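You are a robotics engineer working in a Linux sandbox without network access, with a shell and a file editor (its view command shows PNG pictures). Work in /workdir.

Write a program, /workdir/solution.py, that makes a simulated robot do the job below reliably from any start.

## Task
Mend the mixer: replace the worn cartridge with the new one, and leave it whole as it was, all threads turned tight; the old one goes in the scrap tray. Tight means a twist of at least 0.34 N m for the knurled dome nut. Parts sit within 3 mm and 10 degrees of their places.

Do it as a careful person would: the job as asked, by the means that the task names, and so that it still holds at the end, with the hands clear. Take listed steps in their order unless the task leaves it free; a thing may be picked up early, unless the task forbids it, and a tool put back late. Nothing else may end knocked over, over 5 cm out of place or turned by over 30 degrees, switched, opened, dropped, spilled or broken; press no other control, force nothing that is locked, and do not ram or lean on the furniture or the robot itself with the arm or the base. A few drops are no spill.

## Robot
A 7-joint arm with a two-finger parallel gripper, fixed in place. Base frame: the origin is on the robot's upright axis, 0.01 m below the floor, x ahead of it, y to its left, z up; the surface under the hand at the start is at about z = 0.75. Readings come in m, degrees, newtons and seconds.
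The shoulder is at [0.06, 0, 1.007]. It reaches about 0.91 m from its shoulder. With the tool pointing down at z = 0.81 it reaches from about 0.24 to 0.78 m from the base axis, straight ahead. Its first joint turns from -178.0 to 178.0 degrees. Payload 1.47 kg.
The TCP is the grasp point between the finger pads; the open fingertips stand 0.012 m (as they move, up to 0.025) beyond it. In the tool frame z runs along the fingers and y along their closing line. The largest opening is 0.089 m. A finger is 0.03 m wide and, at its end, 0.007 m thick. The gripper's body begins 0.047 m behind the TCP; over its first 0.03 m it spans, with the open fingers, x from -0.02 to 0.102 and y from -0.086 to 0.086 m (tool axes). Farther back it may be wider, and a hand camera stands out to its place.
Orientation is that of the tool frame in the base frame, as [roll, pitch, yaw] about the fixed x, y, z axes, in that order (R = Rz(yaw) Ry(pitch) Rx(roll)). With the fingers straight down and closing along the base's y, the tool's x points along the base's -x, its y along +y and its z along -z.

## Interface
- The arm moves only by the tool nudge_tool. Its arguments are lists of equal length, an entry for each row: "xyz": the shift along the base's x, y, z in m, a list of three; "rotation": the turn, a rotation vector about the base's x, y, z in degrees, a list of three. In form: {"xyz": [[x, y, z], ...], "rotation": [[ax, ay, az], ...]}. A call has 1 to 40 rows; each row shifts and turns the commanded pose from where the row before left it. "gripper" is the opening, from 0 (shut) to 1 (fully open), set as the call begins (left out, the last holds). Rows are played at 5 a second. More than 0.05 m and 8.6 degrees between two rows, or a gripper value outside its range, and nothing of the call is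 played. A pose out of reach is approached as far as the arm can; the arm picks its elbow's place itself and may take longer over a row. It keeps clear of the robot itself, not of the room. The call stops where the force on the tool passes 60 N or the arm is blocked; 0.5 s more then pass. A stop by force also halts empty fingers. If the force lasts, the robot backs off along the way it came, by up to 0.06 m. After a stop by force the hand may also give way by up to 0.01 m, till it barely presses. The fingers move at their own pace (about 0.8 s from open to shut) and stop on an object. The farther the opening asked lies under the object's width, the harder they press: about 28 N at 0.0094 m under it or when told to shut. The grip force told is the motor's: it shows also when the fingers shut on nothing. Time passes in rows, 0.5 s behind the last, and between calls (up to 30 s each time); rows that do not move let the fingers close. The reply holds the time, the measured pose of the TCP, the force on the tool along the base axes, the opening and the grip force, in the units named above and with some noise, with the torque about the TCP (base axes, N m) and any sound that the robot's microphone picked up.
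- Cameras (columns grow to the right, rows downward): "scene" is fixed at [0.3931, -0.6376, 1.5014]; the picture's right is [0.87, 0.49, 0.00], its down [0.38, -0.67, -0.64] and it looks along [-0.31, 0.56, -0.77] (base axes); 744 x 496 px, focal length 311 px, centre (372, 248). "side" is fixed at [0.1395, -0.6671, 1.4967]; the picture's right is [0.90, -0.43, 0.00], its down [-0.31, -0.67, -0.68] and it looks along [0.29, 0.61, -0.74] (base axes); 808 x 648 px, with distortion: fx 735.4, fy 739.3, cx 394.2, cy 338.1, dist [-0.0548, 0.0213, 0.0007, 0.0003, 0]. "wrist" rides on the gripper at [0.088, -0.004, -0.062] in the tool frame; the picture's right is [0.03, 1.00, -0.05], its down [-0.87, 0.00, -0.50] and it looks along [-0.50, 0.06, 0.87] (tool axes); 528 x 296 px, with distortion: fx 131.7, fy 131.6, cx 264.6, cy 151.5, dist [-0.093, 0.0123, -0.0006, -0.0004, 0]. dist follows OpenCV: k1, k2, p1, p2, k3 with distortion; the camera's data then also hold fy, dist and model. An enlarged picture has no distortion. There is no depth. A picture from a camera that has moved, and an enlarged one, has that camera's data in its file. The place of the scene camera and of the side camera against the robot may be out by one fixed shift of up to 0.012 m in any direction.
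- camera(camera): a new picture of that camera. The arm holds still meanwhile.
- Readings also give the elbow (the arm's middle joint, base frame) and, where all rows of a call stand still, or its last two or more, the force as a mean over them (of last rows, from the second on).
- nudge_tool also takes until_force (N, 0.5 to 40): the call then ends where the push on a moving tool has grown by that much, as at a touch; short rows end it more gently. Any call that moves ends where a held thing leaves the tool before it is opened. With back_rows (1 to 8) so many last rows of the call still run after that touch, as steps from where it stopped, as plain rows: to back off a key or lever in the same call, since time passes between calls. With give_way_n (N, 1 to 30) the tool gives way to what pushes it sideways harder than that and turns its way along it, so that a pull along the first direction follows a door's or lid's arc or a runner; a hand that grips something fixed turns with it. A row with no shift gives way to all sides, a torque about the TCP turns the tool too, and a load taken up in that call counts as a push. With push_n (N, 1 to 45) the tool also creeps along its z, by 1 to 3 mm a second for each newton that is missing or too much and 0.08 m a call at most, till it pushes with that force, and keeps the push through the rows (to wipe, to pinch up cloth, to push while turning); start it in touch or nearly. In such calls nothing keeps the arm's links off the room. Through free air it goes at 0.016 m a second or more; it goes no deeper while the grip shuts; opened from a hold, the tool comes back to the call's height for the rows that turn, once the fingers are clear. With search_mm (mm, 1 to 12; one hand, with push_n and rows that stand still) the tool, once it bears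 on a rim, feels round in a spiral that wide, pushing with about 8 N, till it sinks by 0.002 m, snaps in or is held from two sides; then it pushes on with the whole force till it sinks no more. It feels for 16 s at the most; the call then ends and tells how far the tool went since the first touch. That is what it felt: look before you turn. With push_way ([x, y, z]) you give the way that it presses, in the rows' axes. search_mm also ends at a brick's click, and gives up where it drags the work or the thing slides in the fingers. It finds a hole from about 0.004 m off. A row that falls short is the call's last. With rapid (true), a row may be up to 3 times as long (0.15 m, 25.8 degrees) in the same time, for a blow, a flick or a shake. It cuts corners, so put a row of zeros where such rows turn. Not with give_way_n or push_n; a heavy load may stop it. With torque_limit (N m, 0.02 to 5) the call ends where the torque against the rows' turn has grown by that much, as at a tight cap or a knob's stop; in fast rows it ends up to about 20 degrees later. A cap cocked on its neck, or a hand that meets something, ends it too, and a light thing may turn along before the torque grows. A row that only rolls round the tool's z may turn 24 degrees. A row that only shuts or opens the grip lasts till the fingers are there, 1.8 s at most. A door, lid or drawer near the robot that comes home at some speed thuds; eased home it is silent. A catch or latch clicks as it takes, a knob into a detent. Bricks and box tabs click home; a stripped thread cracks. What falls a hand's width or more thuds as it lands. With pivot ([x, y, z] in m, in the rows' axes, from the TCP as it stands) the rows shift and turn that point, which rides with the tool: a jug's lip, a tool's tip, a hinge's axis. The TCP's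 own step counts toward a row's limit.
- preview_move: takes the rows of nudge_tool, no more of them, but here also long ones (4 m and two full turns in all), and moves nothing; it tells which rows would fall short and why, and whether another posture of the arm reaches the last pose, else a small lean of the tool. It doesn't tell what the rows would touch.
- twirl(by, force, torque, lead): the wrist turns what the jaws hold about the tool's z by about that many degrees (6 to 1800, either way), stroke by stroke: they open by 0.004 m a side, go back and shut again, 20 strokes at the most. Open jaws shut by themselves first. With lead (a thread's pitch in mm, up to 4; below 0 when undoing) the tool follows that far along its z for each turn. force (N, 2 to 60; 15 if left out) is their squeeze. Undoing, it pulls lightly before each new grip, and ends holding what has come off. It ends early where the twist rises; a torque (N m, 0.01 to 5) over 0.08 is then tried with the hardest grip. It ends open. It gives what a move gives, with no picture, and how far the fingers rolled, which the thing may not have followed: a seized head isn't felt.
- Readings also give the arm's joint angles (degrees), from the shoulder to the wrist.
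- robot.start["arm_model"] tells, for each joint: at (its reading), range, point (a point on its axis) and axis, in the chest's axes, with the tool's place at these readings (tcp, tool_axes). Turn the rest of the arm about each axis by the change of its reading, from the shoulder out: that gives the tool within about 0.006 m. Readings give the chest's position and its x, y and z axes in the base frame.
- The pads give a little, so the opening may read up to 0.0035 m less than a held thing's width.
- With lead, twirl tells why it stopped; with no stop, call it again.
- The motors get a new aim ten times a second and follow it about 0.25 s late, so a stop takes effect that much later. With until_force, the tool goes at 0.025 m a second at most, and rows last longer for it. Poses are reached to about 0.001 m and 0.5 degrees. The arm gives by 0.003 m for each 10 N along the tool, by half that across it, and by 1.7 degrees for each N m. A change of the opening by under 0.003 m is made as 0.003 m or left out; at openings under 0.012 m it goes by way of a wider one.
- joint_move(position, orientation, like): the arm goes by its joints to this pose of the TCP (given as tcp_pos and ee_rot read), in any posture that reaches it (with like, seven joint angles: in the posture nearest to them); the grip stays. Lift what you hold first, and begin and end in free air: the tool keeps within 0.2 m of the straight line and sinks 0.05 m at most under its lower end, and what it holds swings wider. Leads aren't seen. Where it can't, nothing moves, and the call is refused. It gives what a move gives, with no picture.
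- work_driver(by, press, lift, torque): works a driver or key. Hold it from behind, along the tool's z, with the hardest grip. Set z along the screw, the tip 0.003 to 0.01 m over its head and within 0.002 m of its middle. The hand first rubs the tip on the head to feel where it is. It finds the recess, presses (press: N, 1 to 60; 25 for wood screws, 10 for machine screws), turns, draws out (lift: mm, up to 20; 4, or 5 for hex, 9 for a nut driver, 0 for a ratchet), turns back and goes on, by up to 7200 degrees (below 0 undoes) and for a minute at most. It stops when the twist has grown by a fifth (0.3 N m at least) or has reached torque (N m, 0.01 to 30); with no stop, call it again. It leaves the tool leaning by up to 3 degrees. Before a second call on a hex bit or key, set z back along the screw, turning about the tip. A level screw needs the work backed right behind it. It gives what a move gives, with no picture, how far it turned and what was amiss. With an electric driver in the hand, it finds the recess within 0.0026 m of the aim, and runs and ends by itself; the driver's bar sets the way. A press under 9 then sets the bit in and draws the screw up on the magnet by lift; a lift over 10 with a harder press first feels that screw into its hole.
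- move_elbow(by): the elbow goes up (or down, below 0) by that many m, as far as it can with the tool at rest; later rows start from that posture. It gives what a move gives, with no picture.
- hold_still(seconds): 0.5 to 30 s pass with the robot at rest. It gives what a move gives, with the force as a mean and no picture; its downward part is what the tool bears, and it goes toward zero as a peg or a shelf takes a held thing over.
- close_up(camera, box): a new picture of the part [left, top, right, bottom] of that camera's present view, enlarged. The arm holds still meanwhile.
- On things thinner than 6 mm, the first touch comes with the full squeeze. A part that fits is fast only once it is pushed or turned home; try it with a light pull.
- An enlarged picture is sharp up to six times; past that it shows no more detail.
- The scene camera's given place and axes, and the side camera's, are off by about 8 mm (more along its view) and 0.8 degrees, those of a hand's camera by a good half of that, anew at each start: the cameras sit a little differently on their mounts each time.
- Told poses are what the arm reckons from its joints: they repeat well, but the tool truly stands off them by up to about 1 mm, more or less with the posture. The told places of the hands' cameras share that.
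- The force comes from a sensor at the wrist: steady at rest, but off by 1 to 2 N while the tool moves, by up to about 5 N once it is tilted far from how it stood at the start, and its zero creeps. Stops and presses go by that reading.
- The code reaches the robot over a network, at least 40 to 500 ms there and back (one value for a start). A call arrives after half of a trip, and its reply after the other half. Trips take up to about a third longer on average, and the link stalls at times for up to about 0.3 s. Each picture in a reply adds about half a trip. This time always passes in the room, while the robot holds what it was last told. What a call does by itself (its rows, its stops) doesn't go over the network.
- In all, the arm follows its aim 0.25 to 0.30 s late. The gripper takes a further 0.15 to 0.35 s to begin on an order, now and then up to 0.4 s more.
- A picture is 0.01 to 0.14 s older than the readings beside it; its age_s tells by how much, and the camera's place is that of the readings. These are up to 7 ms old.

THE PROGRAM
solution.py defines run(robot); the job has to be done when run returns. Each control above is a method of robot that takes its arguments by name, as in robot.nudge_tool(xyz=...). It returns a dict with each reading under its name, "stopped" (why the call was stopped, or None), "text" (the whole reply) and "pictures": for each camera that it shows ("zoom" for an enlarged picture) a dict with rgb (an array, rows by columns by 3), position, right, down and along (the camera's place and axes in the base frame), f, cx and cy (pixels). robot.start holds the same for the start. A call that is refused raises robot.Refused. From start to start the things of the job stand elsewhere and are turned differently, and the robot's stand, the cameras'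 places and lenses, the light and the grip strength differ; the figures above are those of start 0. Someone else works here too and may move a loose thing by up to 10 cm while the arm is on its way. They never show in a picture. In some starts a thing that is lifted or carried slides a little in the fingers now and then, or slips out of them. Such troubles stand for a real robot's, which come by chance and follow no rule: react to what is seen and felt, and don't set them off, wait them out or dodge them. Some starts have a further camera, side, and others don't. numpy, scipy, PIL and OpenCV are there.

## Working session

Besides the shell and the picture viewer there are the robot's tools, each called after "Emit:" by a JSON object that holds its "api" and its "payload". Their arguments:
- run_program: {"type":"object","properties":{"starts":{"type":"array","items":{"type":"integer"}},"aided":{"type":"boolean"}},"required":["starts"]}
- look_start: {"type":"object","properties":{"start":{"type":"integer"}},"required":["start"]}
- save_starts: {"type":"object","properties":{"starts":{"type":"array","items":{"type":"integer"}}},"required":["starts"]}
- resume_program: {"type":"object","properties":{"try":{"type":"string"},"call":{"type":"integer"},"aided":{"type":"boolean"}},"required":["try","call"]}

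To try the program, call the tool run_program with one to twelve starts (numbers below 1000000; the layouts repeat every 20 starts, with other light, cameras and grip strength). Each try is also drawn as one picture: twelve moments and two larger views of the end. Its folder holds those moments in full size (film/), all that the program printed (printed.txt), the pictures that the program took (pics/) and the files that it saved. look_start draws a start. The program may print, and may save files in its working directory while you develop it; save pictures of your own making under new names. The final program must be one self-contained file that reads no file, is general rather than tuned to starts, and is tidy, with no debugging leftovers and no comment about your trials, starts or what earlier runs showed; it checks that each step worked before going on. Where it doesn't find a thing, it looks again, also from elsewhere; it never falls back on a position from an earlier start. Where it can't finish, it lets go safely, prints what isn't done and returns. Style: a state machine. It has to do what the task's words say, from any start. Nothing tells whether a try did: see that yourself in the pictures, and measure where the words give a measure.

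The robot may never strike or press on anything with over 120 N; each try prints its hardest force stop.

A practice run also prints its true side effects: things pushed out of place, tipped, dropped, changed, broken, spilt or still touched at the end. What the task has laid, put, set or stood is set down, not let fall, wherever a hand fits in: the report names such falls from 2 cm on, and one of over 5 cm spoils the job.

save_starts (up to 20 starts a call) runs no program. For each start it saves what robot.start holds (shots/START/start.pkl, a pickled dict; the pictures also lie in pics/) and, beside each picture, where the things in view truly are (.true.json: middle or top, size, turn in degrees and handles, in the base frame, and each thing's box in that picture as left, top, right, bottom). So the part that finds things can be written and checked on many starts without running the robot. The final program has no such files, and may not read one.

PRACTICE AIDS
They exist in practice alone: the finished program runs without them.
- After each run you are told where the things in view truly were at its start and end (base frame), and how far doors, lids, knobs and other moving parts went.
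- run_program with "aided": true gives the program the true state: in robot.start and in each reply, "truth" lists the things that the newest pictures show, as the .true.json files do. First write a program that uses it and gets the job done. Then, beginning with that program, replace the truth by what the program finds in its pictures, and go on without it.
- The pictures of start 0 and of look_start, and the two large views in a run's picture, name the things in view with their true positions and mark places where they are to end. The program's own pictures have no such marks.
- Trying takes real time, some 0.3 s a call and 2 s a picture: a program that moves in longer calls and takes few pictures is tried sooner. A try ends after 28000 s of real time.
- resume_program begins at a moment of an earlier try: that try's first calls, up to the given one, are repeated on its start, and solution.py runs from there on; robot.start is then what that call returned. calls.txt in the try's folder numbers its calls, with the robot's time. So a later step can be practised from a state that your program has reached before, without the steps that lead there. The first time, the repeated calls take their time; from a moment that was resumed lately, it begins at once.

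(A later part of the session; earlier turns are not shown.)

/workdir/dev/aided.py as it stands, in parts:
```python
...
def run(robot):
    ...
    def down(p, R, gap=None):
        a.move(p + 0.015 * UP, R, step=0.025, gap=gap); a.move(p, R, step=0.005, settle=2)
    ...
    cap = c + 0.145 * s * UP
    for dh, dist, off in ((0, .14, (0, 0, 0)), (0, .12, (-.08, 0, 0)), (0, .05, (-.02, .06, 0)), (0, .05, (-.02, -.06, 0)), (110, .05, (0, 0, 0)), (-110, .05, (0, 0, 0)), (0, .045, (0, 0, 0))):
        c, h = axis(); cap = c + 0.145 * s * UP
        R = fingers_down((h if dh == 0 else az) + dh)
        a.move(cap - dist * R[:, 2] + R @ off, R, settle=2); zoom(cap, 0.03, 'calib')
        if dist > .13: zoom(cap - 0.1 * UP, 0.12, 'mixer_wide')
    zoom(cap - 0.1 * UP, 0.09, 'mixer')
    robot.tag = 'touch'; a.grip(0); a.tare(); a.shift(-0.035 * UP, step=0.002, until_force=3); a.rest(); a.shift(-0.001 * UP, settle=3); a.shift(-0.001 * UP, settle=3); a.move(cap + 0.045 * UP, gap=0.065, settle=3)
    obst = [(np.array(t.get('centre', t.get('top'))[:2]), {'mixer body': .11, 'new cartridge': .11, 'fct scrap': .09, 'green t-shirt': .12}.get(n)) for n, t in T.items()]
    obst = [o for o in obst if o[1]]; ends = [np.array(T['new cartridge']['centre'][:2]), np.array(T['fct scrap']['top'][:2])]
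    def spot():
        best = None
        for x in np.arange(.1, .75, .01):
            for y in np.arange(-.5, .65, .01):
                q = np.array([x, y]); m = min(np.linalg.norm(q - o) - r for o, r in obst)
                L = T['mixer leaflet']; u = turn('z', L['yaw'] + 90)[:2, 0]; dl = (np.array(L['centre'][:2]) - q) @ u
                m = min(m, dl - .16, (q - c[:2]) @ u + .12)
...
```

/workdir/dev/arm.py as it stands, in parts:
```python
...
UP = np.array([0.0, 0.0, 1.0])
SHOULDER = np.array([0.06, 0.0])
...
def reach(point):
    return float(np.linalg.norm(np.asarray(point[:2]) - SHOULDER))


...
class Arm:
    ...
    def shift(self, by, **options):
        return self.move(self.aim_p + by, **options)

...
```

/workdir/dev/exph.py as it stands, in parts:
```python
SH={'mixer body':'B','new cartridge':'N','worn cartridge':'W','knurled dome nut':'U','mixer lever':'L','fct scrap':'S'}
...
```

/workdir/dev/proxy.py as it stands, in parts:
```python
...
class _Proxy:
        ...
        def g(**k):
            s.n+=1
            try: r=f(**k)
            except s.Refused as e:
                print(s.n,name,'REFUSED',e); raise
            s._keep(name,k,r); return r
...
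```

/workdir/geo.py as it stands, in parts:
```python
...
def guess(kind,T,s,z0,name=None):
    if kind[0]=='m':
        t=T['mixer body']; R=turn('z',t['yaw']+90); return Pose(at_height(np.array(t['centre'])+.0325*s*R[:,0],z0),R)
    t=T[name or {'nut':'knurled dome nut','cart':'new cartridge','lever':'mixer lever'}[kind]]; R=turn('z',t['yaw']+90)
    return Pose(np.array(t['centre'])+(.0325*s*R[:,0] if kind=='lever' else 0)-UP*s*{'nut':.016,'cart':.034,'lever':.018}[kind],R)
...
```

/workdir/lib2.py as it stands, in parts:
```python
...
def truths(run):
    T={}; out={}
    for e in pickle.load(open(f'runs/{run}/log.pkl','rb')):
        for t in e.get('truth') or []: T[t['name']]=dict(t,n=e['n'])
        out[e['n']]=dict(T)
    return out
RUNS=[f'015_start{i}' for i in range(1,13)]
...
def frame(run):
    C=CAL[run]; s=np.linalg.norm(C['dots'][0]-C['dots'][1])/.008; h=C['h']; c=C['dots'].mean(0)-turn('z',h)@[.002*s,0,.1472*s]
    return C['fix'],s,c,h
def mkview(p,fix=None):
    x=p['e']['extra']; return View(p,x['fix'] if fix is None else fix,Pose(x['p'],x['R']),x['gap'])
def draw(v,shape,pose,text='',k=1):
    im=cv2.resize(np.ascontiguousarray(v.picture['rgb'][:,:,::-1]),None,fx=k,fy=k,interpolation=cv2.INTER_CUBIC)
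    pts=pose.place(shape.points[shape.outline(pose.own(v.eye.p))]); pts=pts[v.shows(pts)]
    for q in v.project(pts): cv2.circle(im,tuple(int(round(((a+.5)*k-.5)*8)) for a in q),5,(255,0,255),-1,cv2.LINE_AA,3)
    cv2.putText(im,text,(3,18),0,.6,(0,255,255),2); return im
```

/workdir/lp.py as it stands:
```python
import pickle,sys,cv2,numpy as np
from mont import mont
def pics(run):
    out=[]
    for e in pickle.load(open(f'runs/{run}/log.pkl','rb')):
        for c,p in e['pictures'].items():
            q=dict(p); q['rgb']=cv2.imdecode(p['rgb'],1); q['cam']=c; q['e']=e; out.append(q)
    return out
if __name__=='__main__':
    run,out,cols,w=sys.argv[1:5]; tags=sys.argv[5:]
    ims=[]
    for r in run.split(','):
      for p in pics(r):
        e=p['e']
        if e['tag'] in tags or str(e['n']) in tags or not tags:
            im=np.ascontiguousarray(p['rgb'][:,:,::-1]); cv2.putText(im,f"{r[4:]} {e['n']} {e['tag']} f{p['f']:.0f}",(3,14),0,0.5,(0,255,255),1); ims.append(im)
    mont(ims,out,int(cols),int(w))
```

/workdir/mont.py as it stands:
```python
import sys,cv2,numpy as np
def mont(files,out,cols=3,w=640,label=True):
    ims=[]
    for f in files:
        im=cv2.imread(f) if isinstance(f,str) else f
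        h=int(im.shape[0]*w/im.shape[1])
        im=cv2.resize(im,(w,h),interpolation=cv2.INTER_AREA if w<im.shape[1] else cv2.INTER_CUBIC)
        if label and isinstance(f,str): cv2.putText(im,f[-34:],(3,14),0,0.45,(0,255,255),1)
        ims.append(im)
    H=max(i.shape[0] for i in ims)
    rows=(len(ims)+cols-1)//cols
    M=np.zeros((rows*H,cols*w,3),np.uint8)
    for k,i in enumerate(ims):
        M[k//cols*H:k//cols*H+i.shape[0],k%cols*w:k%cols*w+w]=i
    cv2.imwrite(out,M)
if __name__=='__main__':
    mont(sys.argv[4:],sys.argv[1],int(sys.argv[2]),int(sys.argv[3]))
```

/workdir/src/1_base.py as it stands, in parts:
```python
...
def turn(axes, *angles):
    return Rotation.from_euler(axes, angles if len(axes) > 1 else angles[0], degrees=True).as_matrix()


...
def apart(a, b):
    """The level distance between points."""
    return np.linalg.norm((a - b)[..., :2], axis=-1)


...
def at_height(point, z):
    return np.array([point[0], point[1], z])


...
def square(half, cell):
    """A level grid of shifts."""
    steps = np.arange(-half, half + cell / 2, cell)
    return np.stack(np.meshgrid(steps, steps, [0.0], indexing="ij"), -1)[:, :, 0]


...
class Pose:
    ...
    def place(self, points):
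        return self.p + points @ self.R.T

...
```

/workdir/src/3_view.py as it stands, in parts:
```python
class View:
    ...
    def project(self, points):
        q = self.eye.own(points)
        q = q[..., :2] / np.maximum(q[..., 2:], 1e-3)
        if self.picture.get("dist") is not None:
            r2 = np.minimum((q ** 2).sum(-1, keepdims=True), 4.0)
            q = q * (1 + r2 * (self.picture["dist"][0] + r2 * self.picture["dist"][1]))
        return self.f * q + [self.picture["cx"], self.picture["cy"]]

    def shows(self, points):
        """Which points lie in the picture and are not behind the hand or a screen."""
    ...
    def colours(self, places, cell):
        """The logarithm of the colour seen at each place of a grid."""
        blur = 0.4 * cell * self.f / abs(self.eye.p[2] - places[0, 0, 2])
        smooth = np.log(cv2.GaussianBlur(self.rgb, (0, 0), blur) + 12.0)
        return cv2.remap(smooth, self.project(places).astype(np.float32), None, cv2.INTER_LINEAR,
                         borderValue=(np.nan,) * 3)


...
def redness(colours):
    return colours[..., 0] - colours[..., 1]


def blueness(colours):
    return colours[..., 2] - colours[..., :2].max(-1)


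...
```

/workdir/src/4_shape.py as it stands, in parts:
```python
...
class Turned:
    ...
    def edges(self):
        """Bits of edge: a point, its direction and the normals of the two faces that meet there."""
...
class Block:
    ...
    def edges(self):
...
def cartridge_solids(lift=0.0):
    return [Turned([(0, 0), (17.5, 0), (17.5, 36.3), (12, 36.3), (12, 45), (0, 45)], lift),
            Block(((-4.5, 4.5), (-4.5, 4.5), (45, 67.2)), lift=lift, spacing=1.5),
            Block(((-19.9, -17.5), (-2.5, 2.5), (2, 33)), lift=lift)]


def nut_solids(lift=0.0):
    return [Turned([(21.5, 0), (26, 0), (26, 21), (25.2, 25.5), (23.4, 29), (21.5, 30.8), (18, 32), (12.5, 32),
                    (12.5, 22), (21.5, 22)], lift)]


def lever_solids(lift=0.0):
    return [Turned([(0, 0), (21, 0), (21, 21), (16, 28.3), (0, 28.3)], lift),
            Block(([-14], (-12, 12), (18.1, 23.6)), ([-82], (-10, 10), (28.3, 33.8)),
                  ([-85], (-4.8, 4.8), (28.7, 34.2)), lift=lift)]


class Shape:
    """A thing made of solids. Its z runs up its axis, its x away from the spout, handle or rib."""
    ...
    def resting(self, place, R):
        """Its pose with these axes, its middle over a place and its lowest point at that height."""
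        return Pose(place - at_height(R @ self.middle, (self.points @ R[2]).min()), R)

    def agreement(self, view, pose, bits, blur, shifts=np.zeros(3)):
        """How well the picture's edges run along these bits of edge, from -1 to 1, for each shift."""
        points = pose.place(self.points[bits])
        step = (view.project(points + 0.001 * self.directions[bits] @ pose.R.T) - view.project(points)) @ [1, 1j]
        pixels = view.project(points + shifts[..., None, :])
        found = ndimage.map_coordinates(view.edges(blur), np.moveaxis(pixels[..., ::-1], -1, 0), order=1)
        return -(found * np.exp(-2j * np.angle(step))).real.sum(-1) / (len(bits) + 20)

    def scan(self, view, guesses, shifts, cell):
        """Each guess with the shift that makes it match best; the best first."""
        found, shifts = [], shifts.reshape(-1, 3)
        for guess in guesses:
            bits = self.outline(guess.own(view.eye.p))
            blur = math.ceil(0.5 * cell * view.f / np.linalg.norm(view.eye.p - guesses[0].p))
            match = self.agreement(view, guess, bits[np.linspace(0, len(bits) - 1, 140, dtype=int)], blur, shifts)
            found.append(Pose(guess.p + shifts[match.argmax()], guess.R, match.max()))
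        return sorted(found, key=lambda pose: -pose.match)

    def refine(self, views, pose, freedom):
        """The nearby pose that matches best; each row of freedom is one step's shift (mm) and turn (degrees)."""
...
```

View /workdir/v/a.png

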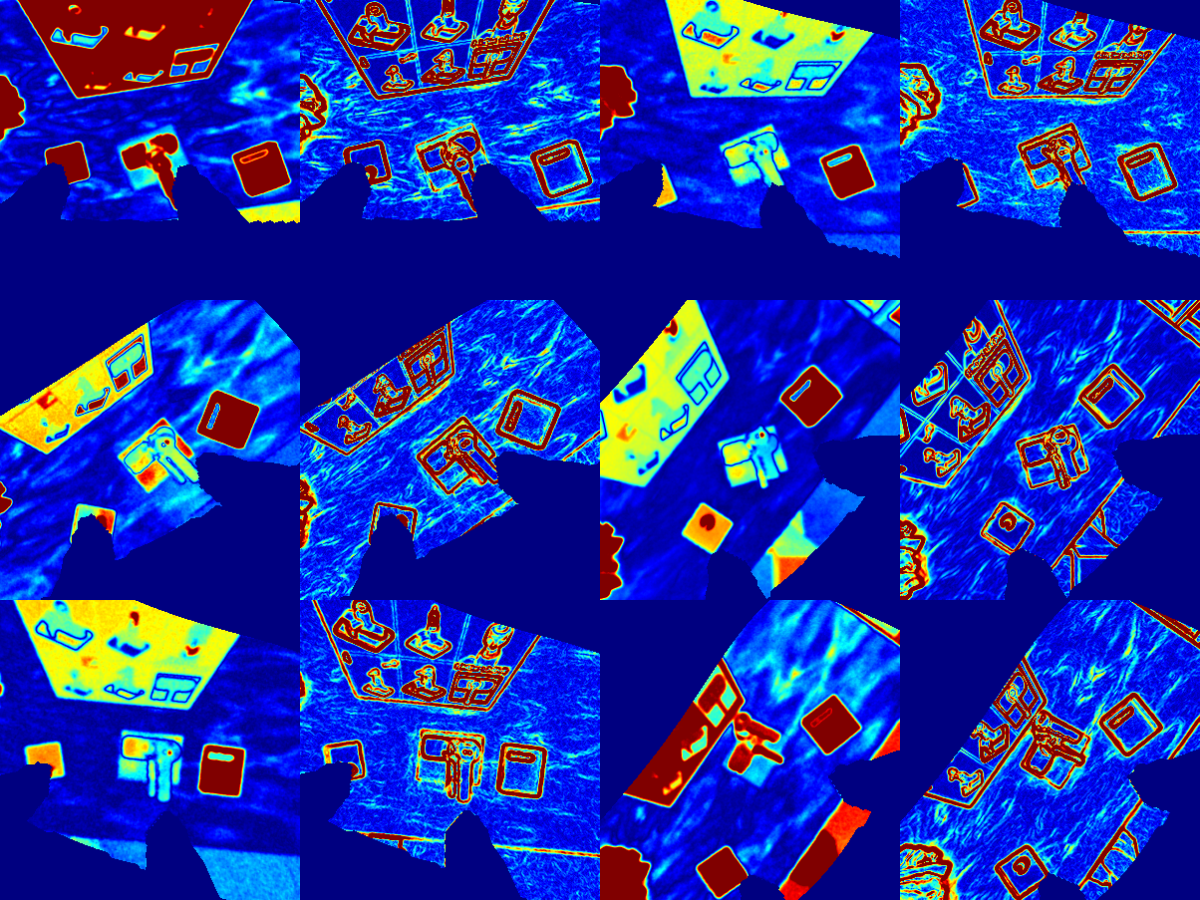

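```bash
cd /workdir && cat > src/5_table.py <<'E'


class Table:
    """A plan of the table from wide views: where it is bare, where tall things stand, where a colour shows."""

    CELL = 0.003

    def __init__(self, views, middle):
        self.views, self.z = views, middle[2]
        self.places = middle + square(0.66, self.CELL)
        self.reach = apart(self.places, SHOULDER)
        covered = np.ones(self.reach.shape, bool)
        for plan in self._plans(0.0):
            plan = np.log(plan + 90.0)
            plan -= np.nanmedian(plan[apart(self.places, middle) < 0.3], 0)
            hue = plan - plan.mean(-1, keepdims=True)
            slope = np.linalg.norm(np.gradient(plan + 2 * hue, axis=(0, 1)), axis=(0, -1))
            patches, _ = ndimage.label(self._depth((np.linalg.norm(hue, axis=-1) < 0.1) & (slope < 0.085)) > 0.015)
            wide = (patches > 0) & (np.bincount(patches.ravel())[patches] * self.CELL ** 2 > 0.015)
            covered &= self._depth(~wide) > 0.018
        self.room = self._depth(~self._bulk(covered, 0.01))
        tall = self._bulk(covered, 0.08) & (self.reach > 0.5) & (apart(self.places, middle) > 0.1)
        tops = self.places + np.minimum(1.6 * self._depth(tall), 0.27)[..., None] * UP
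        self.obstacles = tops[::3, ::3][tall[::3, ::3]]

    def _plans(self, height):
        places = self.places + height * UP
        return [np.where(view.shows(places)[..., None], view.colours(places, self.CELL), np.nan) for view in self.views]

    def _depth(self, mask):
        return ndimage.distance_transform_edt(mask) * self.CELL

    def _bulk(self, mask, radius):
        """The parts of a mask that a disc of this radius fits into."""
        return self._depth(self._depth(mask) < radius) <= radius

    def patch(self, tint, size, height):
        """The place within reach where the views agree best on a patch of this tint and size."""
        shown = sum(np.nan_to_num(tint(plan)).clip(0) for plan in self._plans(height))
        inner, outer = (ndimage.gaussian_filter(shown, share * size / self.CELL) for share in (0.3, 0.8))
        return self.places.reshape(-1, 3)[((inner - outer) * (self.reach > 0.27) * (self.reach < 0.78)).argmax()]
E
python3 - <<'E'
s=open('/workdir/src/3_view.py').read()
s=s.replace('''        """The logarithm of the colour seen at each place of a grid."""
        blur = 0.4 * cell * self.f / abs(self.eye.p[2] - places[0, 0, 2])
        smooth = np.log(cv2.GaussianBlur(self.rgb, (0, 0), blur) + 12.0)
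        return cv2.remap(smooth, self.project(places).astype(np.float32), None, cv2.INTER_LINEAR,
                         borderValue=(np.nan,) * 3)''','''        """The colour seen at each place of a grid."""
        smooth = cv2.GaussianBlur(self.rgb, (0, 0), 0.4 * cell * self.f / abs(self.eye.p[2] - places[0, 0, 2]))
        return cv2.remap(smooth, self.project(places).astype(np.float32), None, cv2.INTER_LINEAR,
                         borderValue=(np.nan,) * 3)''')
s=s.replace("return colours[..., 0] - colours[..., 1]","return np.log((colours[..., 0] + 12.0) / (colours[..., 1] + 12.0))")
s=s.replace("return colours[..., 2] - colours[..., :2].max(-1)","return np.log((colours[..., 2] + 12.0) / (colours[..., :2].mean(-1) + 12.0))")
open('/workdir/src/3_view.py','w').write(s)
E
cat > t_map.py <<'E'
from lib2 import *
ims=[]
for r in RUNS:
    fix,s,c,h=frame(r); V=[mkview(p,fix) for p in pics(r) if p['e']['tag']=='survey']; T=truths(r)[10]
    t0=time.time(); t=Table(V,c); b=t.patch(blueness,.035,.035); rd=t.patch(redness,.11,0.005)
    def ratio(tint,size,hh,q):
        shown = sum(np.nan_to_num(tint(plan)).clip(0) for plan in t._plans(hh))
        inner, outer = (ndimage.gaussian_filter(shown, share * size / t.CELL) for share in (0.3, 0.8)); d=(inner-outer)*(t.reach>.27)*(t.reach<.78)
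        return np.array([d.max(),d[apart(t.places,q)>.1].max()])
    print(r,round(time.time()-t0,1),round(apart(b,np.array(T['new cartridge']['centre']))*1000),round(apart(rd,np.array(T['fct scrap']['top']))*1000),ratio(blueness,.035,.035,b),ratio(redness,.11,.005,rd))
    m=np.nanmean(t._plans(0),0); im=np.nan_to_num(m).clip(0,255).astype(np.uint8)
    im[t.room>0]=(im[t.room>0]*.5+[0,90,0]).astype(np.uint8); im[t.room>.07]=(0,220,0)
    im=np.ascontiguousarray(im[::-1,::-1,::-1])
    for o in t.obstacles:
        if o[2]-t.z>.05: i,j=((c-o)[:2]/.003+220).round().astype(int); im[i,j]=(0,0,255)
    ims.append(im)
mont(ims,'v/a.png',4,330)
E
python3 t_map.py 2>&1 | grep -v -i "warn\|nanmean"
```

```text
015_start1 1.9 8 20 [0.41 0.15] [0.68 0.17]
015_start2 1.8 2 15 [0.71 0.32] [0.77 0.15]
015_start3 1.7 2 13 [0.42 0.22] [0.79 0.18]
015_start4 2.0 366 18 [0.19 0.17] [0.58 0.13]
015_start5 1.9 5 13 [0.39 0.32] [0.7  0.14]
015_start6 1.8 4 17 [0.34 0.28] [0.61 0.13]
015_start7 2.0 5 16 [0.49 0.19] [0.66 0.17]
015_start8 1.8 6 8 [0.39 0.22] [0.64 0.09]
015_start9 1.7 3 8 [0.55 0.24] [0.84 0.2 ]
015_start10 2.0 8 14 [0.21 0.13] [0.75 0.27]
015_start11 2.0 1 9 [0.34 0.19] [0.63 0.17]
015_start12 2.0 6 18 [0.55 0.18] [0.57 0.23]
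```

View /workdir/v/a.png

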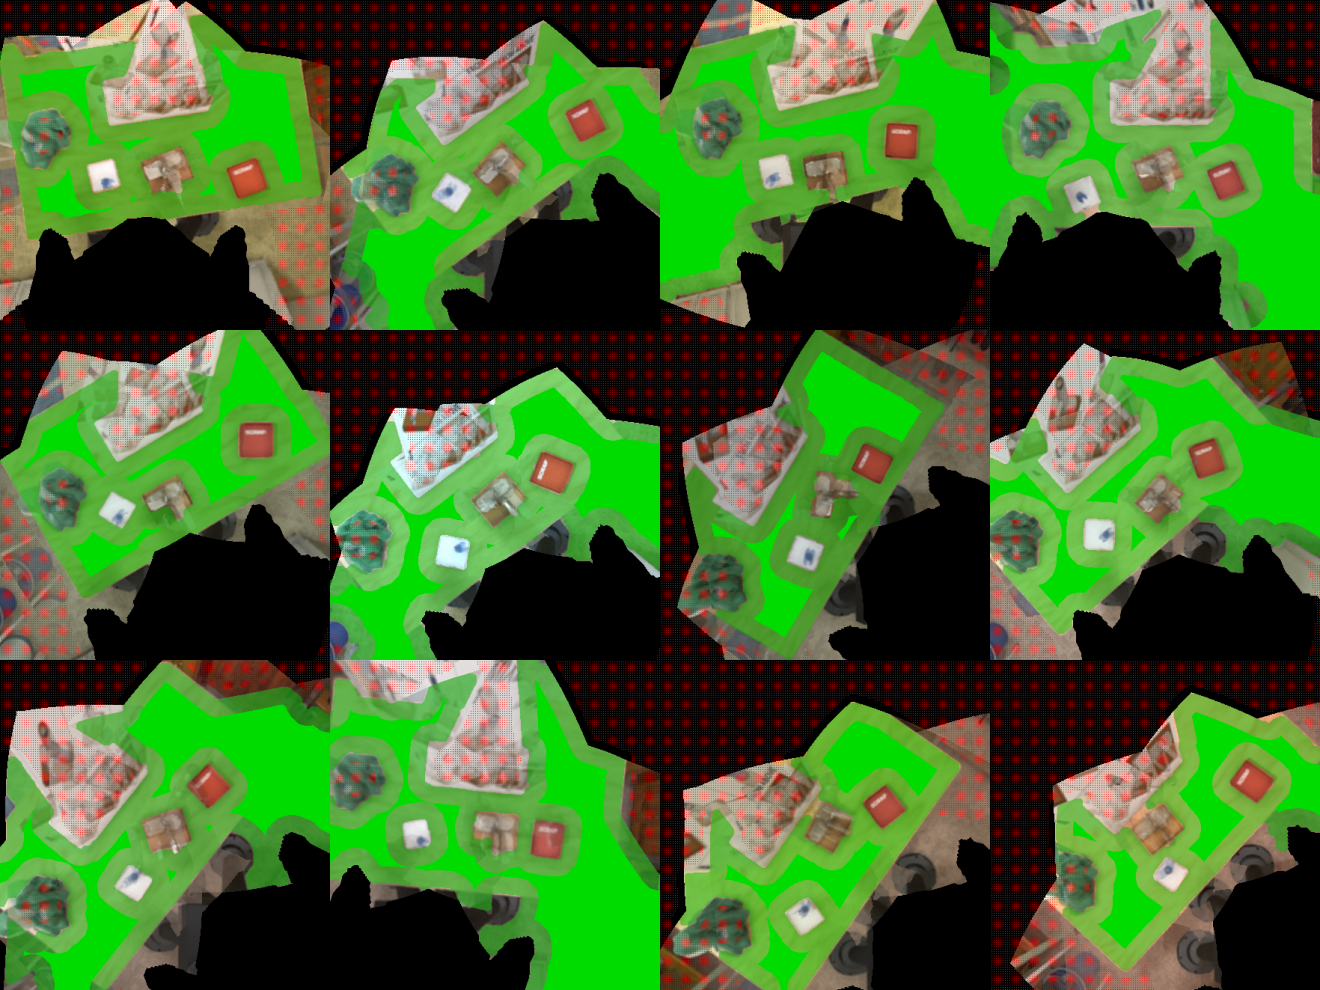

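```bash
cd /workdir && python3 - <<'E'
s=open('src/5_table.py').read()
s=s.replace('''        covered = np.ones(self.reach.shape, bool)
''','''        near = (apart(self.places, middle) < 0.3) & (self.reach > apart(middle, SHOULDER) - 0.1)
        covered = np.ones_like(near)
''')
s=s.replace("plan[apart(self.places, middle) < 0.3]","plan[near]")
s=s.replace("(np.bincount(patches.ravel())[patches] * self.CELL ** 2 > 0.015)","(np.bincount(patches.ravel(), near.ravel())[patches] * self.CELL ** 2 > 0.008)")
a=s.index("    def patch")
s=s[:a]+'''    def patches(self, tint, size, height):
        """The three places within reach where two views agree best on a patch of this tint and size."""
        shown = [np.nan_to_num(tint(plan)).clip(0) for plan in self._plans(height)]
        inner, outer = (ndimage.gaussian_filter(shown, np.array([0, k, k]) * size / self.CELL) for k in (0.3, 0.8))
        clear = np.sort(inner - outer, 0)[-2] * (self.reach > 0.27) * (self.reach < 0.78)
        peaks = clear == ndimage.maximum_filter(clear, 50)
        return list(self.places[peaks][np.argsort(-clear[peaks])[:3]])
'''
open('src/5_table.py','w').write(s)
E
cat > t_map.py <<'E'
from lib2 import *
for r in RUNS:
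    fix,s,c,h=frame(r); V=[mkview(p,fix) for p in pics(r) if p['e']['tag']=='survey']; T=truths(r)[10]
    t=Table(V,c); b=t.patches(blueness,.035,.035); rd=t.patches(redness,.11,0.005)
    print(r,apart(np.array(b),np.array(T['new cartridge']['centre']))*1000,apart(np.array(rd),np.array(T['fct scrap']['top']))*1000,(t.room>.07).mean().round(3))
E
python3 t_map.py
cat > t_find.py <<'E'
from lib2 import *
def rests(kind):
    Z=lambda st:[turn('z',h) for h in range(0,360,st)]
    if kind=='nut': return [np.eye(3),turn('x',180)]+[z@turn('y',90) for z in Z(12)]
    if kind=='cart': return Z(15)[:6]+[z@turn('y',90) for z in Z(10)]
    return [z@r for z in Z(8) for r in (np.eye(3),turn('xy',90,-7),turn('xy',-90,-7),turn('xy',180,3))]
def find(v,S,kind,place):
    t0=time.time(); F=S.scan(v,[S.resting(place,R) for R in rests(kind)],square(.06,.003),.003); t1=time.time()
    G=sorted([S.refine([v],f,LEVEL) for f in F[:4]],key=lambda p:-p.match)
    return F,G,t1-t0,time.time()-t1
if __name__=='__main__':
  for r in RUNS[int(sys.argv[1])::2]:
    fix,s,c,h=frame(r); SH=dict(nut=Shape(nut_solids(),s),cart=Shape(cartridge_solids(),s),lever=Shape(lever_solids(),s))
    for p in pics(r):
        tag=p['e']['tag']
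        if tag in('nut_wide','lever_wide','new_wide','scrap','mixer_wide'):
            v=mkview(p,fix); out=f'{r[4:]:8}{tag:11}'
            for k in SH:
                F,G,t1,t2=find(v,SH[k],k,at_height(v.hand.p,c[2]+.002)+[.02,-.03,0])
                out+=f' |{k} {F[0].match:.2f}>{G[0].match:.2f} z{G[0].R[2,2]:+.0f} alt {max([g.match for g in G if abs(g.R[2,2]-G[0].R[2,2])>.5]+[0]):.2f}'
            print(out,f'{t1:.0f}s',flush=True)
E
(python3 t_find.py 0 > /tmp/f0 & python3 t_find.py 1 > /tmp/f1; wait); cat /tmp/f0 /tmp/f1 | sort -k2,2 -s
```

```text
015_start1 [  6.78 315.02 826.14] [ 16.16 520.02 320.77] 0.093
015_start2 [  1.07 244.66 518.76] [ 10.95 329.21 458.46] 0.054
015_start3 [  4.94 308.19 821.19] [ 12.43 346.58 299.96] 0.204
015_start4 [299.99 842.81 843.91] [ 13.78 306.2  782.58] 0.209
015_start5 [  7.76 257.1  838.13] [  9.54 306.38 440.82] 0.087
015_start6 [ 12.42 378.77 300.56] [ 13.51 319.03 823.5 ] 0.063
015_start7 [   4.61  374.02 1052.74] [ 13.14 396.96 644.11] 0.087
015_start8 [  3.12 384.43 905.93] [  7.9  206.77 344.87] 0.083
015_start9 [  3.24 398.48 982.68] [  9.58 317.9  463.53] 0.181
015_start10 [ 18.94 294.84 367.37] [ 13.75 264.52 488.4 ] 0.244
015_start11 [   3.33 1116.71 1118.08] [ 11.24 260.05 341.29] 0.07
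015_start12 [   4.25 1062.49 1064.34] [ 15.28 882.93 664.66] 0.062
start1  lever_wide  |nut 0.19>0.35 z+0 alt 0.00 |cart 0.13>0.24 z+1 alt 0.00 |lever 0.28>0.51 z+1 alt 0.35 3s
start3  lever_wide  |nut 0.16>0.19 z+0 alt 0.18 |cart 0.13>0.21 z+1 alt 0.00 |lever 0.23>0.49 z+1 alt 0.36 3s
start5  lever_wide  |nut 0.22>0.49 z+0 alt 0.00 |cart 0.15>0.22 z+1 alt 0.00 |lever 0.28>0.52 z+1 alt 0.42 4s
start9  lever_wide  |nut 0.23>0.29 z+1 alt 0.28 |cart 0.17>0.23 z+1 alt 0.00 |lever 0.27>0.53 z+1 alt 0.44 3s
start4  lever_wide  |nut 0.18>0.33 z+0 alt 0.22 |cart 0.14>0.22 z+1 alt 0.00 |lever 0.29>0.51 z+1 alt 0.38 3s
start1  mixer_wide  |nut 0.17>0.26 z+0 alt 0.00 |cart 0.10>0.15 z+0 alt 0.00 |lever 0.21>0.31 z+0 alt 0.00 3s
start3  mixer_wide  |nut 0.16>0.25 z+0 alt 0.00 |cart 0.10>0.16 z+0 alt 0.00 |lever 0.20>0.30 z+0 alt 0.25 3s
start5  mixer_wide  |nut 0.19>0.26 z+0 alt 0.00 |cart 0.12>0.19 z+0 alt 0.00 |lever 0.23>0.33 z+0 alt 0.00 4s
start7  mixer_wide  |nut 0.16>0.27 z+0 alt 0.00 |cart 0.12>0.19 z+0 alt 0.14 |lever 0.20>0.29 z-1 alt 0.29 3s
start9  mixer_wide  |nut 0.20>0.34 z+0 alt 0.00 |cart 0.13>0.16 z+0 alt 0.00 |lever 0.25>0.34 z+0 alt 0.00 4s
start2  mixer_wide  |nut 0.16>0.23 z+0 alt 0.00 |cart 0.10>0.15 z+0 alt 0.00 |lever 0.18>0.28 z+0 alt 0.26 3s
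start4  mixer_wide  |nut 0.16>0.24 z+0 alt 0.00 |cart 0.11>0.18 z+0 alt 0.00 |lever 0.19>0.28 z+0 alt 0.26 3s
start6  mixer_wide  |nut 0.16>0.26 z+0 alt 0.00 |cart 0.10>0.16 z+0 alt 0.00 |lever 0.18>0.28 z+0 alt 0.27 4s
start8  mixer_wide  |nut 0.17>0.28 z+0 alt 0.00 |cart 0.11>0.19 z+0 alt 0.00 |lever 0.20>0.34 z+0 alt 0.00 4s
start1  new_wide    |nut 0.14>0.31 z+0 alt 0.00 |cart 0.17>0.49 z+1 alt 0.00 |lever 0.15>0.21 z-1 alt 0.20 3s
start3  new_wide    |nut 0.13>0.37 z+0 alt 0.00 |cart 0.16>0.46 z+1 alt 0.00 |lever 0.14>0.37 z+0 alt 0.19 4s
start5  new_wide    |nut 0.19>0.26 z+0 alt 0.00 |cart 0.20>0.53 z+1 alt 0.00 |lever 0.20>0.27 z+1 alt 0.23 3s
start7  new_wide    |nut 0.19>0.26 z+0 alt 0.00 |cart 0.25>0.51 z+1 alt 0.00 |lever 0.18>0.26 z-1 alt 0.23 3s
start9  new_wide    |nut 0.15>0.27 z+0 alt 0.22 |cart 0.19>0.49 z+1 alt 0.00 |lever 0.15>0.24 z-1 alt 0.17 3s
start2  new_wide    |nut 0.16>0.22 z+0 alt 0.00 |cart 0.16>0.46 z+1 alt 0.00 |lever 0.18>0.24 z+0 alt 0.23 3s
start4  new_wide    |nut 0.19>0.19 z+0 alt 0.00 |cart 0.19>0.44 z+1 alt 0.00 |lever 0.16>0.20 z-1 alt 0.20 4s
start6  new_wide    |nut 0.20>0.38 z+0 alt 0.00 |cart 0.21>0.45 z+1 alt 0.00 |lever 0.19>0.26 z+0 alt 0.23 4s
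start8  new_wide    |nut 0.19>0.39 z+0 alt 0.00 |cart 0.18>0.48 z+1 alt 0.00 |lever 0.16>0.28 z+0 alt 0.00 4s
start1  nut_wide    |nut 0.28>0.46 z+1 alt 0.27 |cart 0.14>0.18 z+1 alt 0.00 |lever 0.15>0.23 z-1 alt 0.22 3s
start3  nut_wide    |nut 0.23>0.40 z+1 alt 0.25 |cart 0.13>0.18 z+1 alt 0.00 |lever 0.14>0.23 z-1 alt 0.19 3s
start5  nut_wide    |nut 0.26>0.40 z+1 alt 0.28 |cart 0.14>0.18 z+1 alt 0.00 |lever 0.18>0.25 z+1 alt 0.21 3s
start7  nut_wide    |nut 0.25>0.43 z+1 alt 0.28 |cart 0.16>0.21 z+1 alt 0.00 |lever 0.16>0.28 z-1 alt 0.00 4s
start9  nut_wide    |nut 0.27>0.43 z+1 alt 0.29 |cart 0.16>0.21 z+1 alt 0.00 |lever 0.18>0.23 z+1 alt 0.22 3s
start2  nut_wide    |nut 0.26>0.40 z+1 alt 0.26 |cart 0.12>0.19 z+1 alt 0.00 |lever 0.18>0.24 z-1 alt 0.00 3s
start4  nut_wide    |nut 0.26>0.40 z+1 alt 0.25 |cart 0.12>0.18 z+1 alt 0.00 |lever 0.16>0.24 z-1 alt 0.00 4s
start6  nut_wide    |nut 0.28>0.47 z+1 alt 0.35 |cart 0.16>0.23 z+0 alt 0.18 |lever 0.23>0.27 z+0 alt 0.26 4s
start8  nut_wide    |nut 0.26>0.39 z+1 alt 0.29 |cart 0.15>0.21 z+1 alt 0.00 |lever 0.18>0.26 z+1 alt 0.25 4s
start1  scrap       |nut 0.26>0.33 z+0 alt 0.00 |cart 0.14>0.17 z+0 alt 0.13 |lever 0.24>0.27 z+0 alt 0.00 4s
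start3  scrap       |nut 0.18>0.31 z+0 alt 0.00 |cart 0.12>0.16 z+0 alt 0.14 |lever 0.21>0.33 z+0 alt 0.26 4s
start5  scrap       |nut 0.26>0.35 z+0 alt 0.00 |cart 0.17>0.26 z+0 alt 0.12 |lever 0.26>0.31 z+0 alt 0.00 3s
start7  scrap       |nut 0.25>0.51 z+0 alt 0.00 |cart 0.11>0.25 z+0 alt 0.18 |lever 0.22>0.36 z-1 alt 0.34 4s
start9  scrap       |nut 0.21>0.31 z+0 alt 0.00 |cart 0.12>0.21 z+0 alt 0.14 |lever 0.23>0.29 z+0 alt 0.00 4s
start2  scrap       |nut 0.28>0.53 z+0 alt 0.00 |cart 0.12>0.22 z+0 alt 0.20 |lever 0.23>0.40 z+0 alt 0.33 3s
start4  scrap       |nut 0.27>0.36 z+0 alt 0.00 |cart 0.15>0.17 z+0 alt 0.16 |lever 0.24>0.24 z+0 alt 0.21 3s
start6  scrap       |nut 0.20>0.30 z+0 alt 0.00 |cart 0.12>0.11 z+1 alt 0.00 |lever 0.18>0.34 z+0 alt 0.27 4s
start8  scrap       |nut 0.22>0.35 z+0 alt 0.00 |cart 0.15>0.22 z+0 alt 0.13 |lever 0.26>0.38 z+0 alt 0.00 4s
start10 lever_wide  |nut 0.20>0.30 z+0 alt 0.00 |cart 0.14>0.23 z+1 alt 0.00 |lever 0.27>0.55 z+1 alt 0.37 3s
start12 lever_wide  |nut 0.20>0.27 z+0 alt 0.22 |cart 0.13>0.20 z+1 alt 0.00 |lever 0.27>0.49 z+1 alt 0.39 4s
start11 mixer_wide  |nut 0.17>0.40 z+0 alt 0.00 |cart 0.14>0.24 z+0 alt 0.00 |lever 0.20>0.28 z+1 alt 0.28 3s
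start10 mixer_wide  |nut 0.16>0.28 z+0 alt 0.00 |cart 0.11>0.17 z+0 alt 0.00 |lever 0.21>0.28 z+0 alt 0.27 4s
start12 mixer_wide  |nut 0.18>0.24 z+0 alt 0.00 |cart 0.11>0.15 z+0 alt 0.10 |lever 0.21>0.31 z+0 alt 0.00 3s
start11 new_wide    |nut 0.18>0.28 z+0 alt 0.00 |cart 0.24>0.53 z+1 alt 0.00 |lever 0.19>0.26 z+1 alt 0.22 3s
start10 new_wide    |nut 0.20>0.34 z+0 alt 0.00 |cart 0.25>0.52 z+1 alt 0.00 |lever 0.14>0.21 z+0 alt 0.20 4s
start12 new_wide    |nut 0.19>0.25 z+0 alt 0.00 |cart 0.25>0.50 z+1 alt 0.00 |lever 0.17>0.27 z-1 alt 0.17 3s
start11 nut_wide    |nut 0.29>0.46 z+1 alt 0.31 |cart 0.16>0.18 z+1 alt 0.00 |lever 0.16>0.24 z-1 alt 0.00 4s
start10 nut_wide    |nut 0.28>0.38 z+1 alt 0.31 |cart 0.16>0.25 z+1 alt 0.00 |lever 0.19>0.22 z+0 alt 0.21 3s
start12 nut_wide    |nut 0.27>0.47 z+1 alt 0.29 |cart 0.14>0.19 z+1 alt 0.00 |lever 0.16>0.23 z-1 alt 0.00 4s
start11 scrap       |nut 0.23>0.34 z+0 alt 0.00 |cart 0.13>0.21 z+0 alt 0.11 |lever 0.23>0.34 z+0 alt 0.00 3s
start10 scrap       |nut 0.25>0.55 z+0 alt 0.00 |cart 0.14>0.25 z+0 alt 0.22 |lever 0.21>0.32 z+0 alt 0.27 4s
start12 scrap       |nut 0.25>0.42 z+0 alt 0.00 |cart 0.11>0.24 z+0 alt 0.00 |lever 0.25>0.34 z-1 alt 0.32 4s
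```

```bash
cd /workdir && python3 - <<'E'
s=open('src/4_shape.py').read()
a=s.index("    def agreement"); b=s.index("    def scan")
s=s[:a]+'''    def agreement(self, view, pose, bits, blur, shifts=np.zeros(3)):
        """How well the picture's edges run along these bits of edge, for each shift.

        The bits are grouped by the way that they face, and a group with no support pulls the whole down.
        """
        points = pose.place(self.points[bits])
        pixels = view.project(points) @ [1, 1j]
        normals = 1j * (view.project(points + 0.001 * self.directions[bits] @ pose.R.T) @ [1, 1j] - pixels)
        outward = pixels - view.project(pose.place(self.middle)) @ [1, 1j]
        facing = np.angle(normals * np.sign((normals * outward.conj()).real))
        groups = np.abs(normals)[:, None] * np.cos(facing[:, None] - np.arange(8) * np.pi / 4).clip(0) ** 4
        cells = np.moveaxis(view.project(points + shifts[..., None, :])[..., ::-1], -1, 0)
        found = (ndimage.map_coordinates(view.edges(blur), cells, order=1) * np.exp(-2j * facing)).real
        sizes = groups.sum(0) + 1.0
        support = (found @ groups / sizes).clip(0) + 0.05
        return np.exp(np.log(support) @ np.sqrt(sizes) / np.sqrt(sizes).sum()) - 0.05

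'''+s[b:]
s=s.replace("math.ceil(0.5 * cell","math.ceil(0.35 * cell")
open('src/4_shape.py','w').write(s)
E
cat > /tmp/sum.py <<'E'
import re,sys,collections
D=collections.defaultdict(list)
for l in open('/tmp/f0').readlines()+open('/tmp/f1').readlines():
    tag=l.split()[1]
    for k,c,m,z,a in re.findall(r'\|(\w+) (\S+)>(\S+) z(\S+) alt (\S+)',l): D[tag,k].append((float(m),float(c),float(a)))
for k,v in sorted(D.items()):
    v.sort(); print(k,[x[0] for x in v],'coarse',min(x[1] for x in v),max(x[1] for x in v),'margin',round(min(x[0]-x[2] for x in v),2))
E
(python3 t_find.py 0 > /tmp/f0 & python3 t_find.py 1 > /tmp/f1; wait); python3 /tmp/sum.py
```

```text
('lever_wide', 'cart') [0.2, 0.2, 0.22, 0.22, 0.22, 0.22, 0.24] coarse 0.14 0.17 margin 0.2
('lever_wide', 'lever') [0.52, 0.52, 0.53, 0.54, 0.55, 0.55, 0.57] coarse 0.25 0.32 margin 0.11
('lever_wide', 'nut') [0.18, 0.2, 0.21, 0.23, 0.25, 0.25, 0.31] coarse 0.15 0.24 margin 0.01
('mixer_wide', 'cart') [0.13, 0.14, 0.15, 0.15, 0.15, 0.16, 0.16, 0.17, 0.17, 0.17, 0.17, 0.21] coarse 0.1 0.15 margin 0.13
('mixer_wide', 'lever') [0.21, 0.22, 0.23, 0.23, 0.23, 0.24, 0.24, 0.24, 0.26, 0.26, 0.27, 0.28] coarse 0.16 0.22 margin 0.01
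('mixer_wide', 'nut') [0.19, 0.2, 0.21, 0.21, 0.22, 0.23, 0.23, 0.24, 0.25, 0.25, 0.28, 0.36] coarse 0.14 0.23 margin 0.01
('new_wide', 'cart') [0.44, 0.47, 0.49, 0.49, 0.5, 0.51, 0.53, 0.53, 0.54, 0.55, 0.55, 0.56] coarse 0.2 0.28 margin 0.44
('new_wide', 'lever') [0.19, 0.19, 0.2, 0.21, 0.22, 0.22, 0.22, 0.22, 0.22, 0.23, 0.25, 0.26] coarse 0.14 0.21 margin 0.0
('new_wide', 'nut') [0.2, 0.22, 0.22, 0.24, 0.24, 0.26, 0.26, 0.27, 0.27, 0.29, 0.3, 0.32] coarse 0.16 0.24 margin 0.2
('nut_wide', 'cart') [0.18, 0.18, 0.19, 0.19, 0.19, 0.19, 0.2, 0.2, 0.2, 0.21, 0.21, 0.25] coarse 0.13 0.19 margin 0.02
('nut_wide', 'lever') [0.22, 0.23, 0.24, 0.24, 0.25, 0.26, 0.26, 0.27, 0.27, 0.28, 0.3, 0.3] coarse 0.15 0.2 margin 0.01
('nut_wide', 'nut') [0.42, 0.43, 0.45, 0.45, 0.45, 0.46, 0.47, 0.49, 0.49, 0.5, 0.5, 0.51] coarse 0.25 0.32 margin 0.11
('scrap', 'cart') [0.12, 0.16, 0.16, 0.17, 0.18, 0.18, 0.19, 0.19, 0.19, 0.2, 0.21, 0.23] coarse 0.11 0.16 margin 0.0
('scrap', 'lever') [0.18, 0.18, 0.18, 0.19, 0.19, 0.21, 0.21, 0.22, 0.24, 0.24, 0.25, 0.27] coarse 0.12 0.17 margin 0.0
('scrap', 'nut') [0.21, 0.25, 0.26, 0.26, 0.27, 0.27, 0.29, 0.31, 0.32, 0.38, 0.4, 0.41] coarse 0.13 0.22 margin 0.21
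```

```bash
cd /workdir && grep -h "scrap" /tmp/f0 /tmp/f1 | cut -c1-45 | sort -t'>' -k2 | tail -3; cat > /tmp/t.py <<'E'
import sys; sys.path.insert(0,'/workdir')
from t_find import *
ims=[]
for r,cal,tags in (('015_start2',0,['scrap']),('015_start10',0,['scrap']),('015_start11',0,['mixer_wide']),('016_start5','015_start5',['nut_over']),('017_start5','015_start5',['nut_over','new _side'])):
    fix,s,c,h=frame(cal or r); TT=truths(r)
    for p in pics(r):
        tag=p['e']['tag']
        if tag in tags and p['cam']=='zoom':
            k='cart' if tag[:3]=='new' else 'nut'; S=Shape(nut_solids() if k=='nut' else cartridge_solids(),s); v=mkview(p,fix)
            q=TT[p['e']['n']]['knurled dome nut' if k=='nut' else 'new cartridge']['centre'] if cal else v.hand.p
            F,G,_,_=find(v,S,k,at_height(q,c[2]+.002)+[.02,-.03,0]); ims.append(draw(v,S,G[0],f'{F[0].match:.2f} {G[0].match:.2f} z{G[0].R[2,2]:.0f}'))
mont(ims,'v/a.png',3,440)
E
python3 /tmp/t.py
```

```text
start2  scrap       |nut 0.17>0.38 z+0 alt 0.
start4  scrap       |nut 0.18>0.40 z+0 alt 0.
start10 scrap       |nut 0.22>0.41 z+0 alt 0.
```

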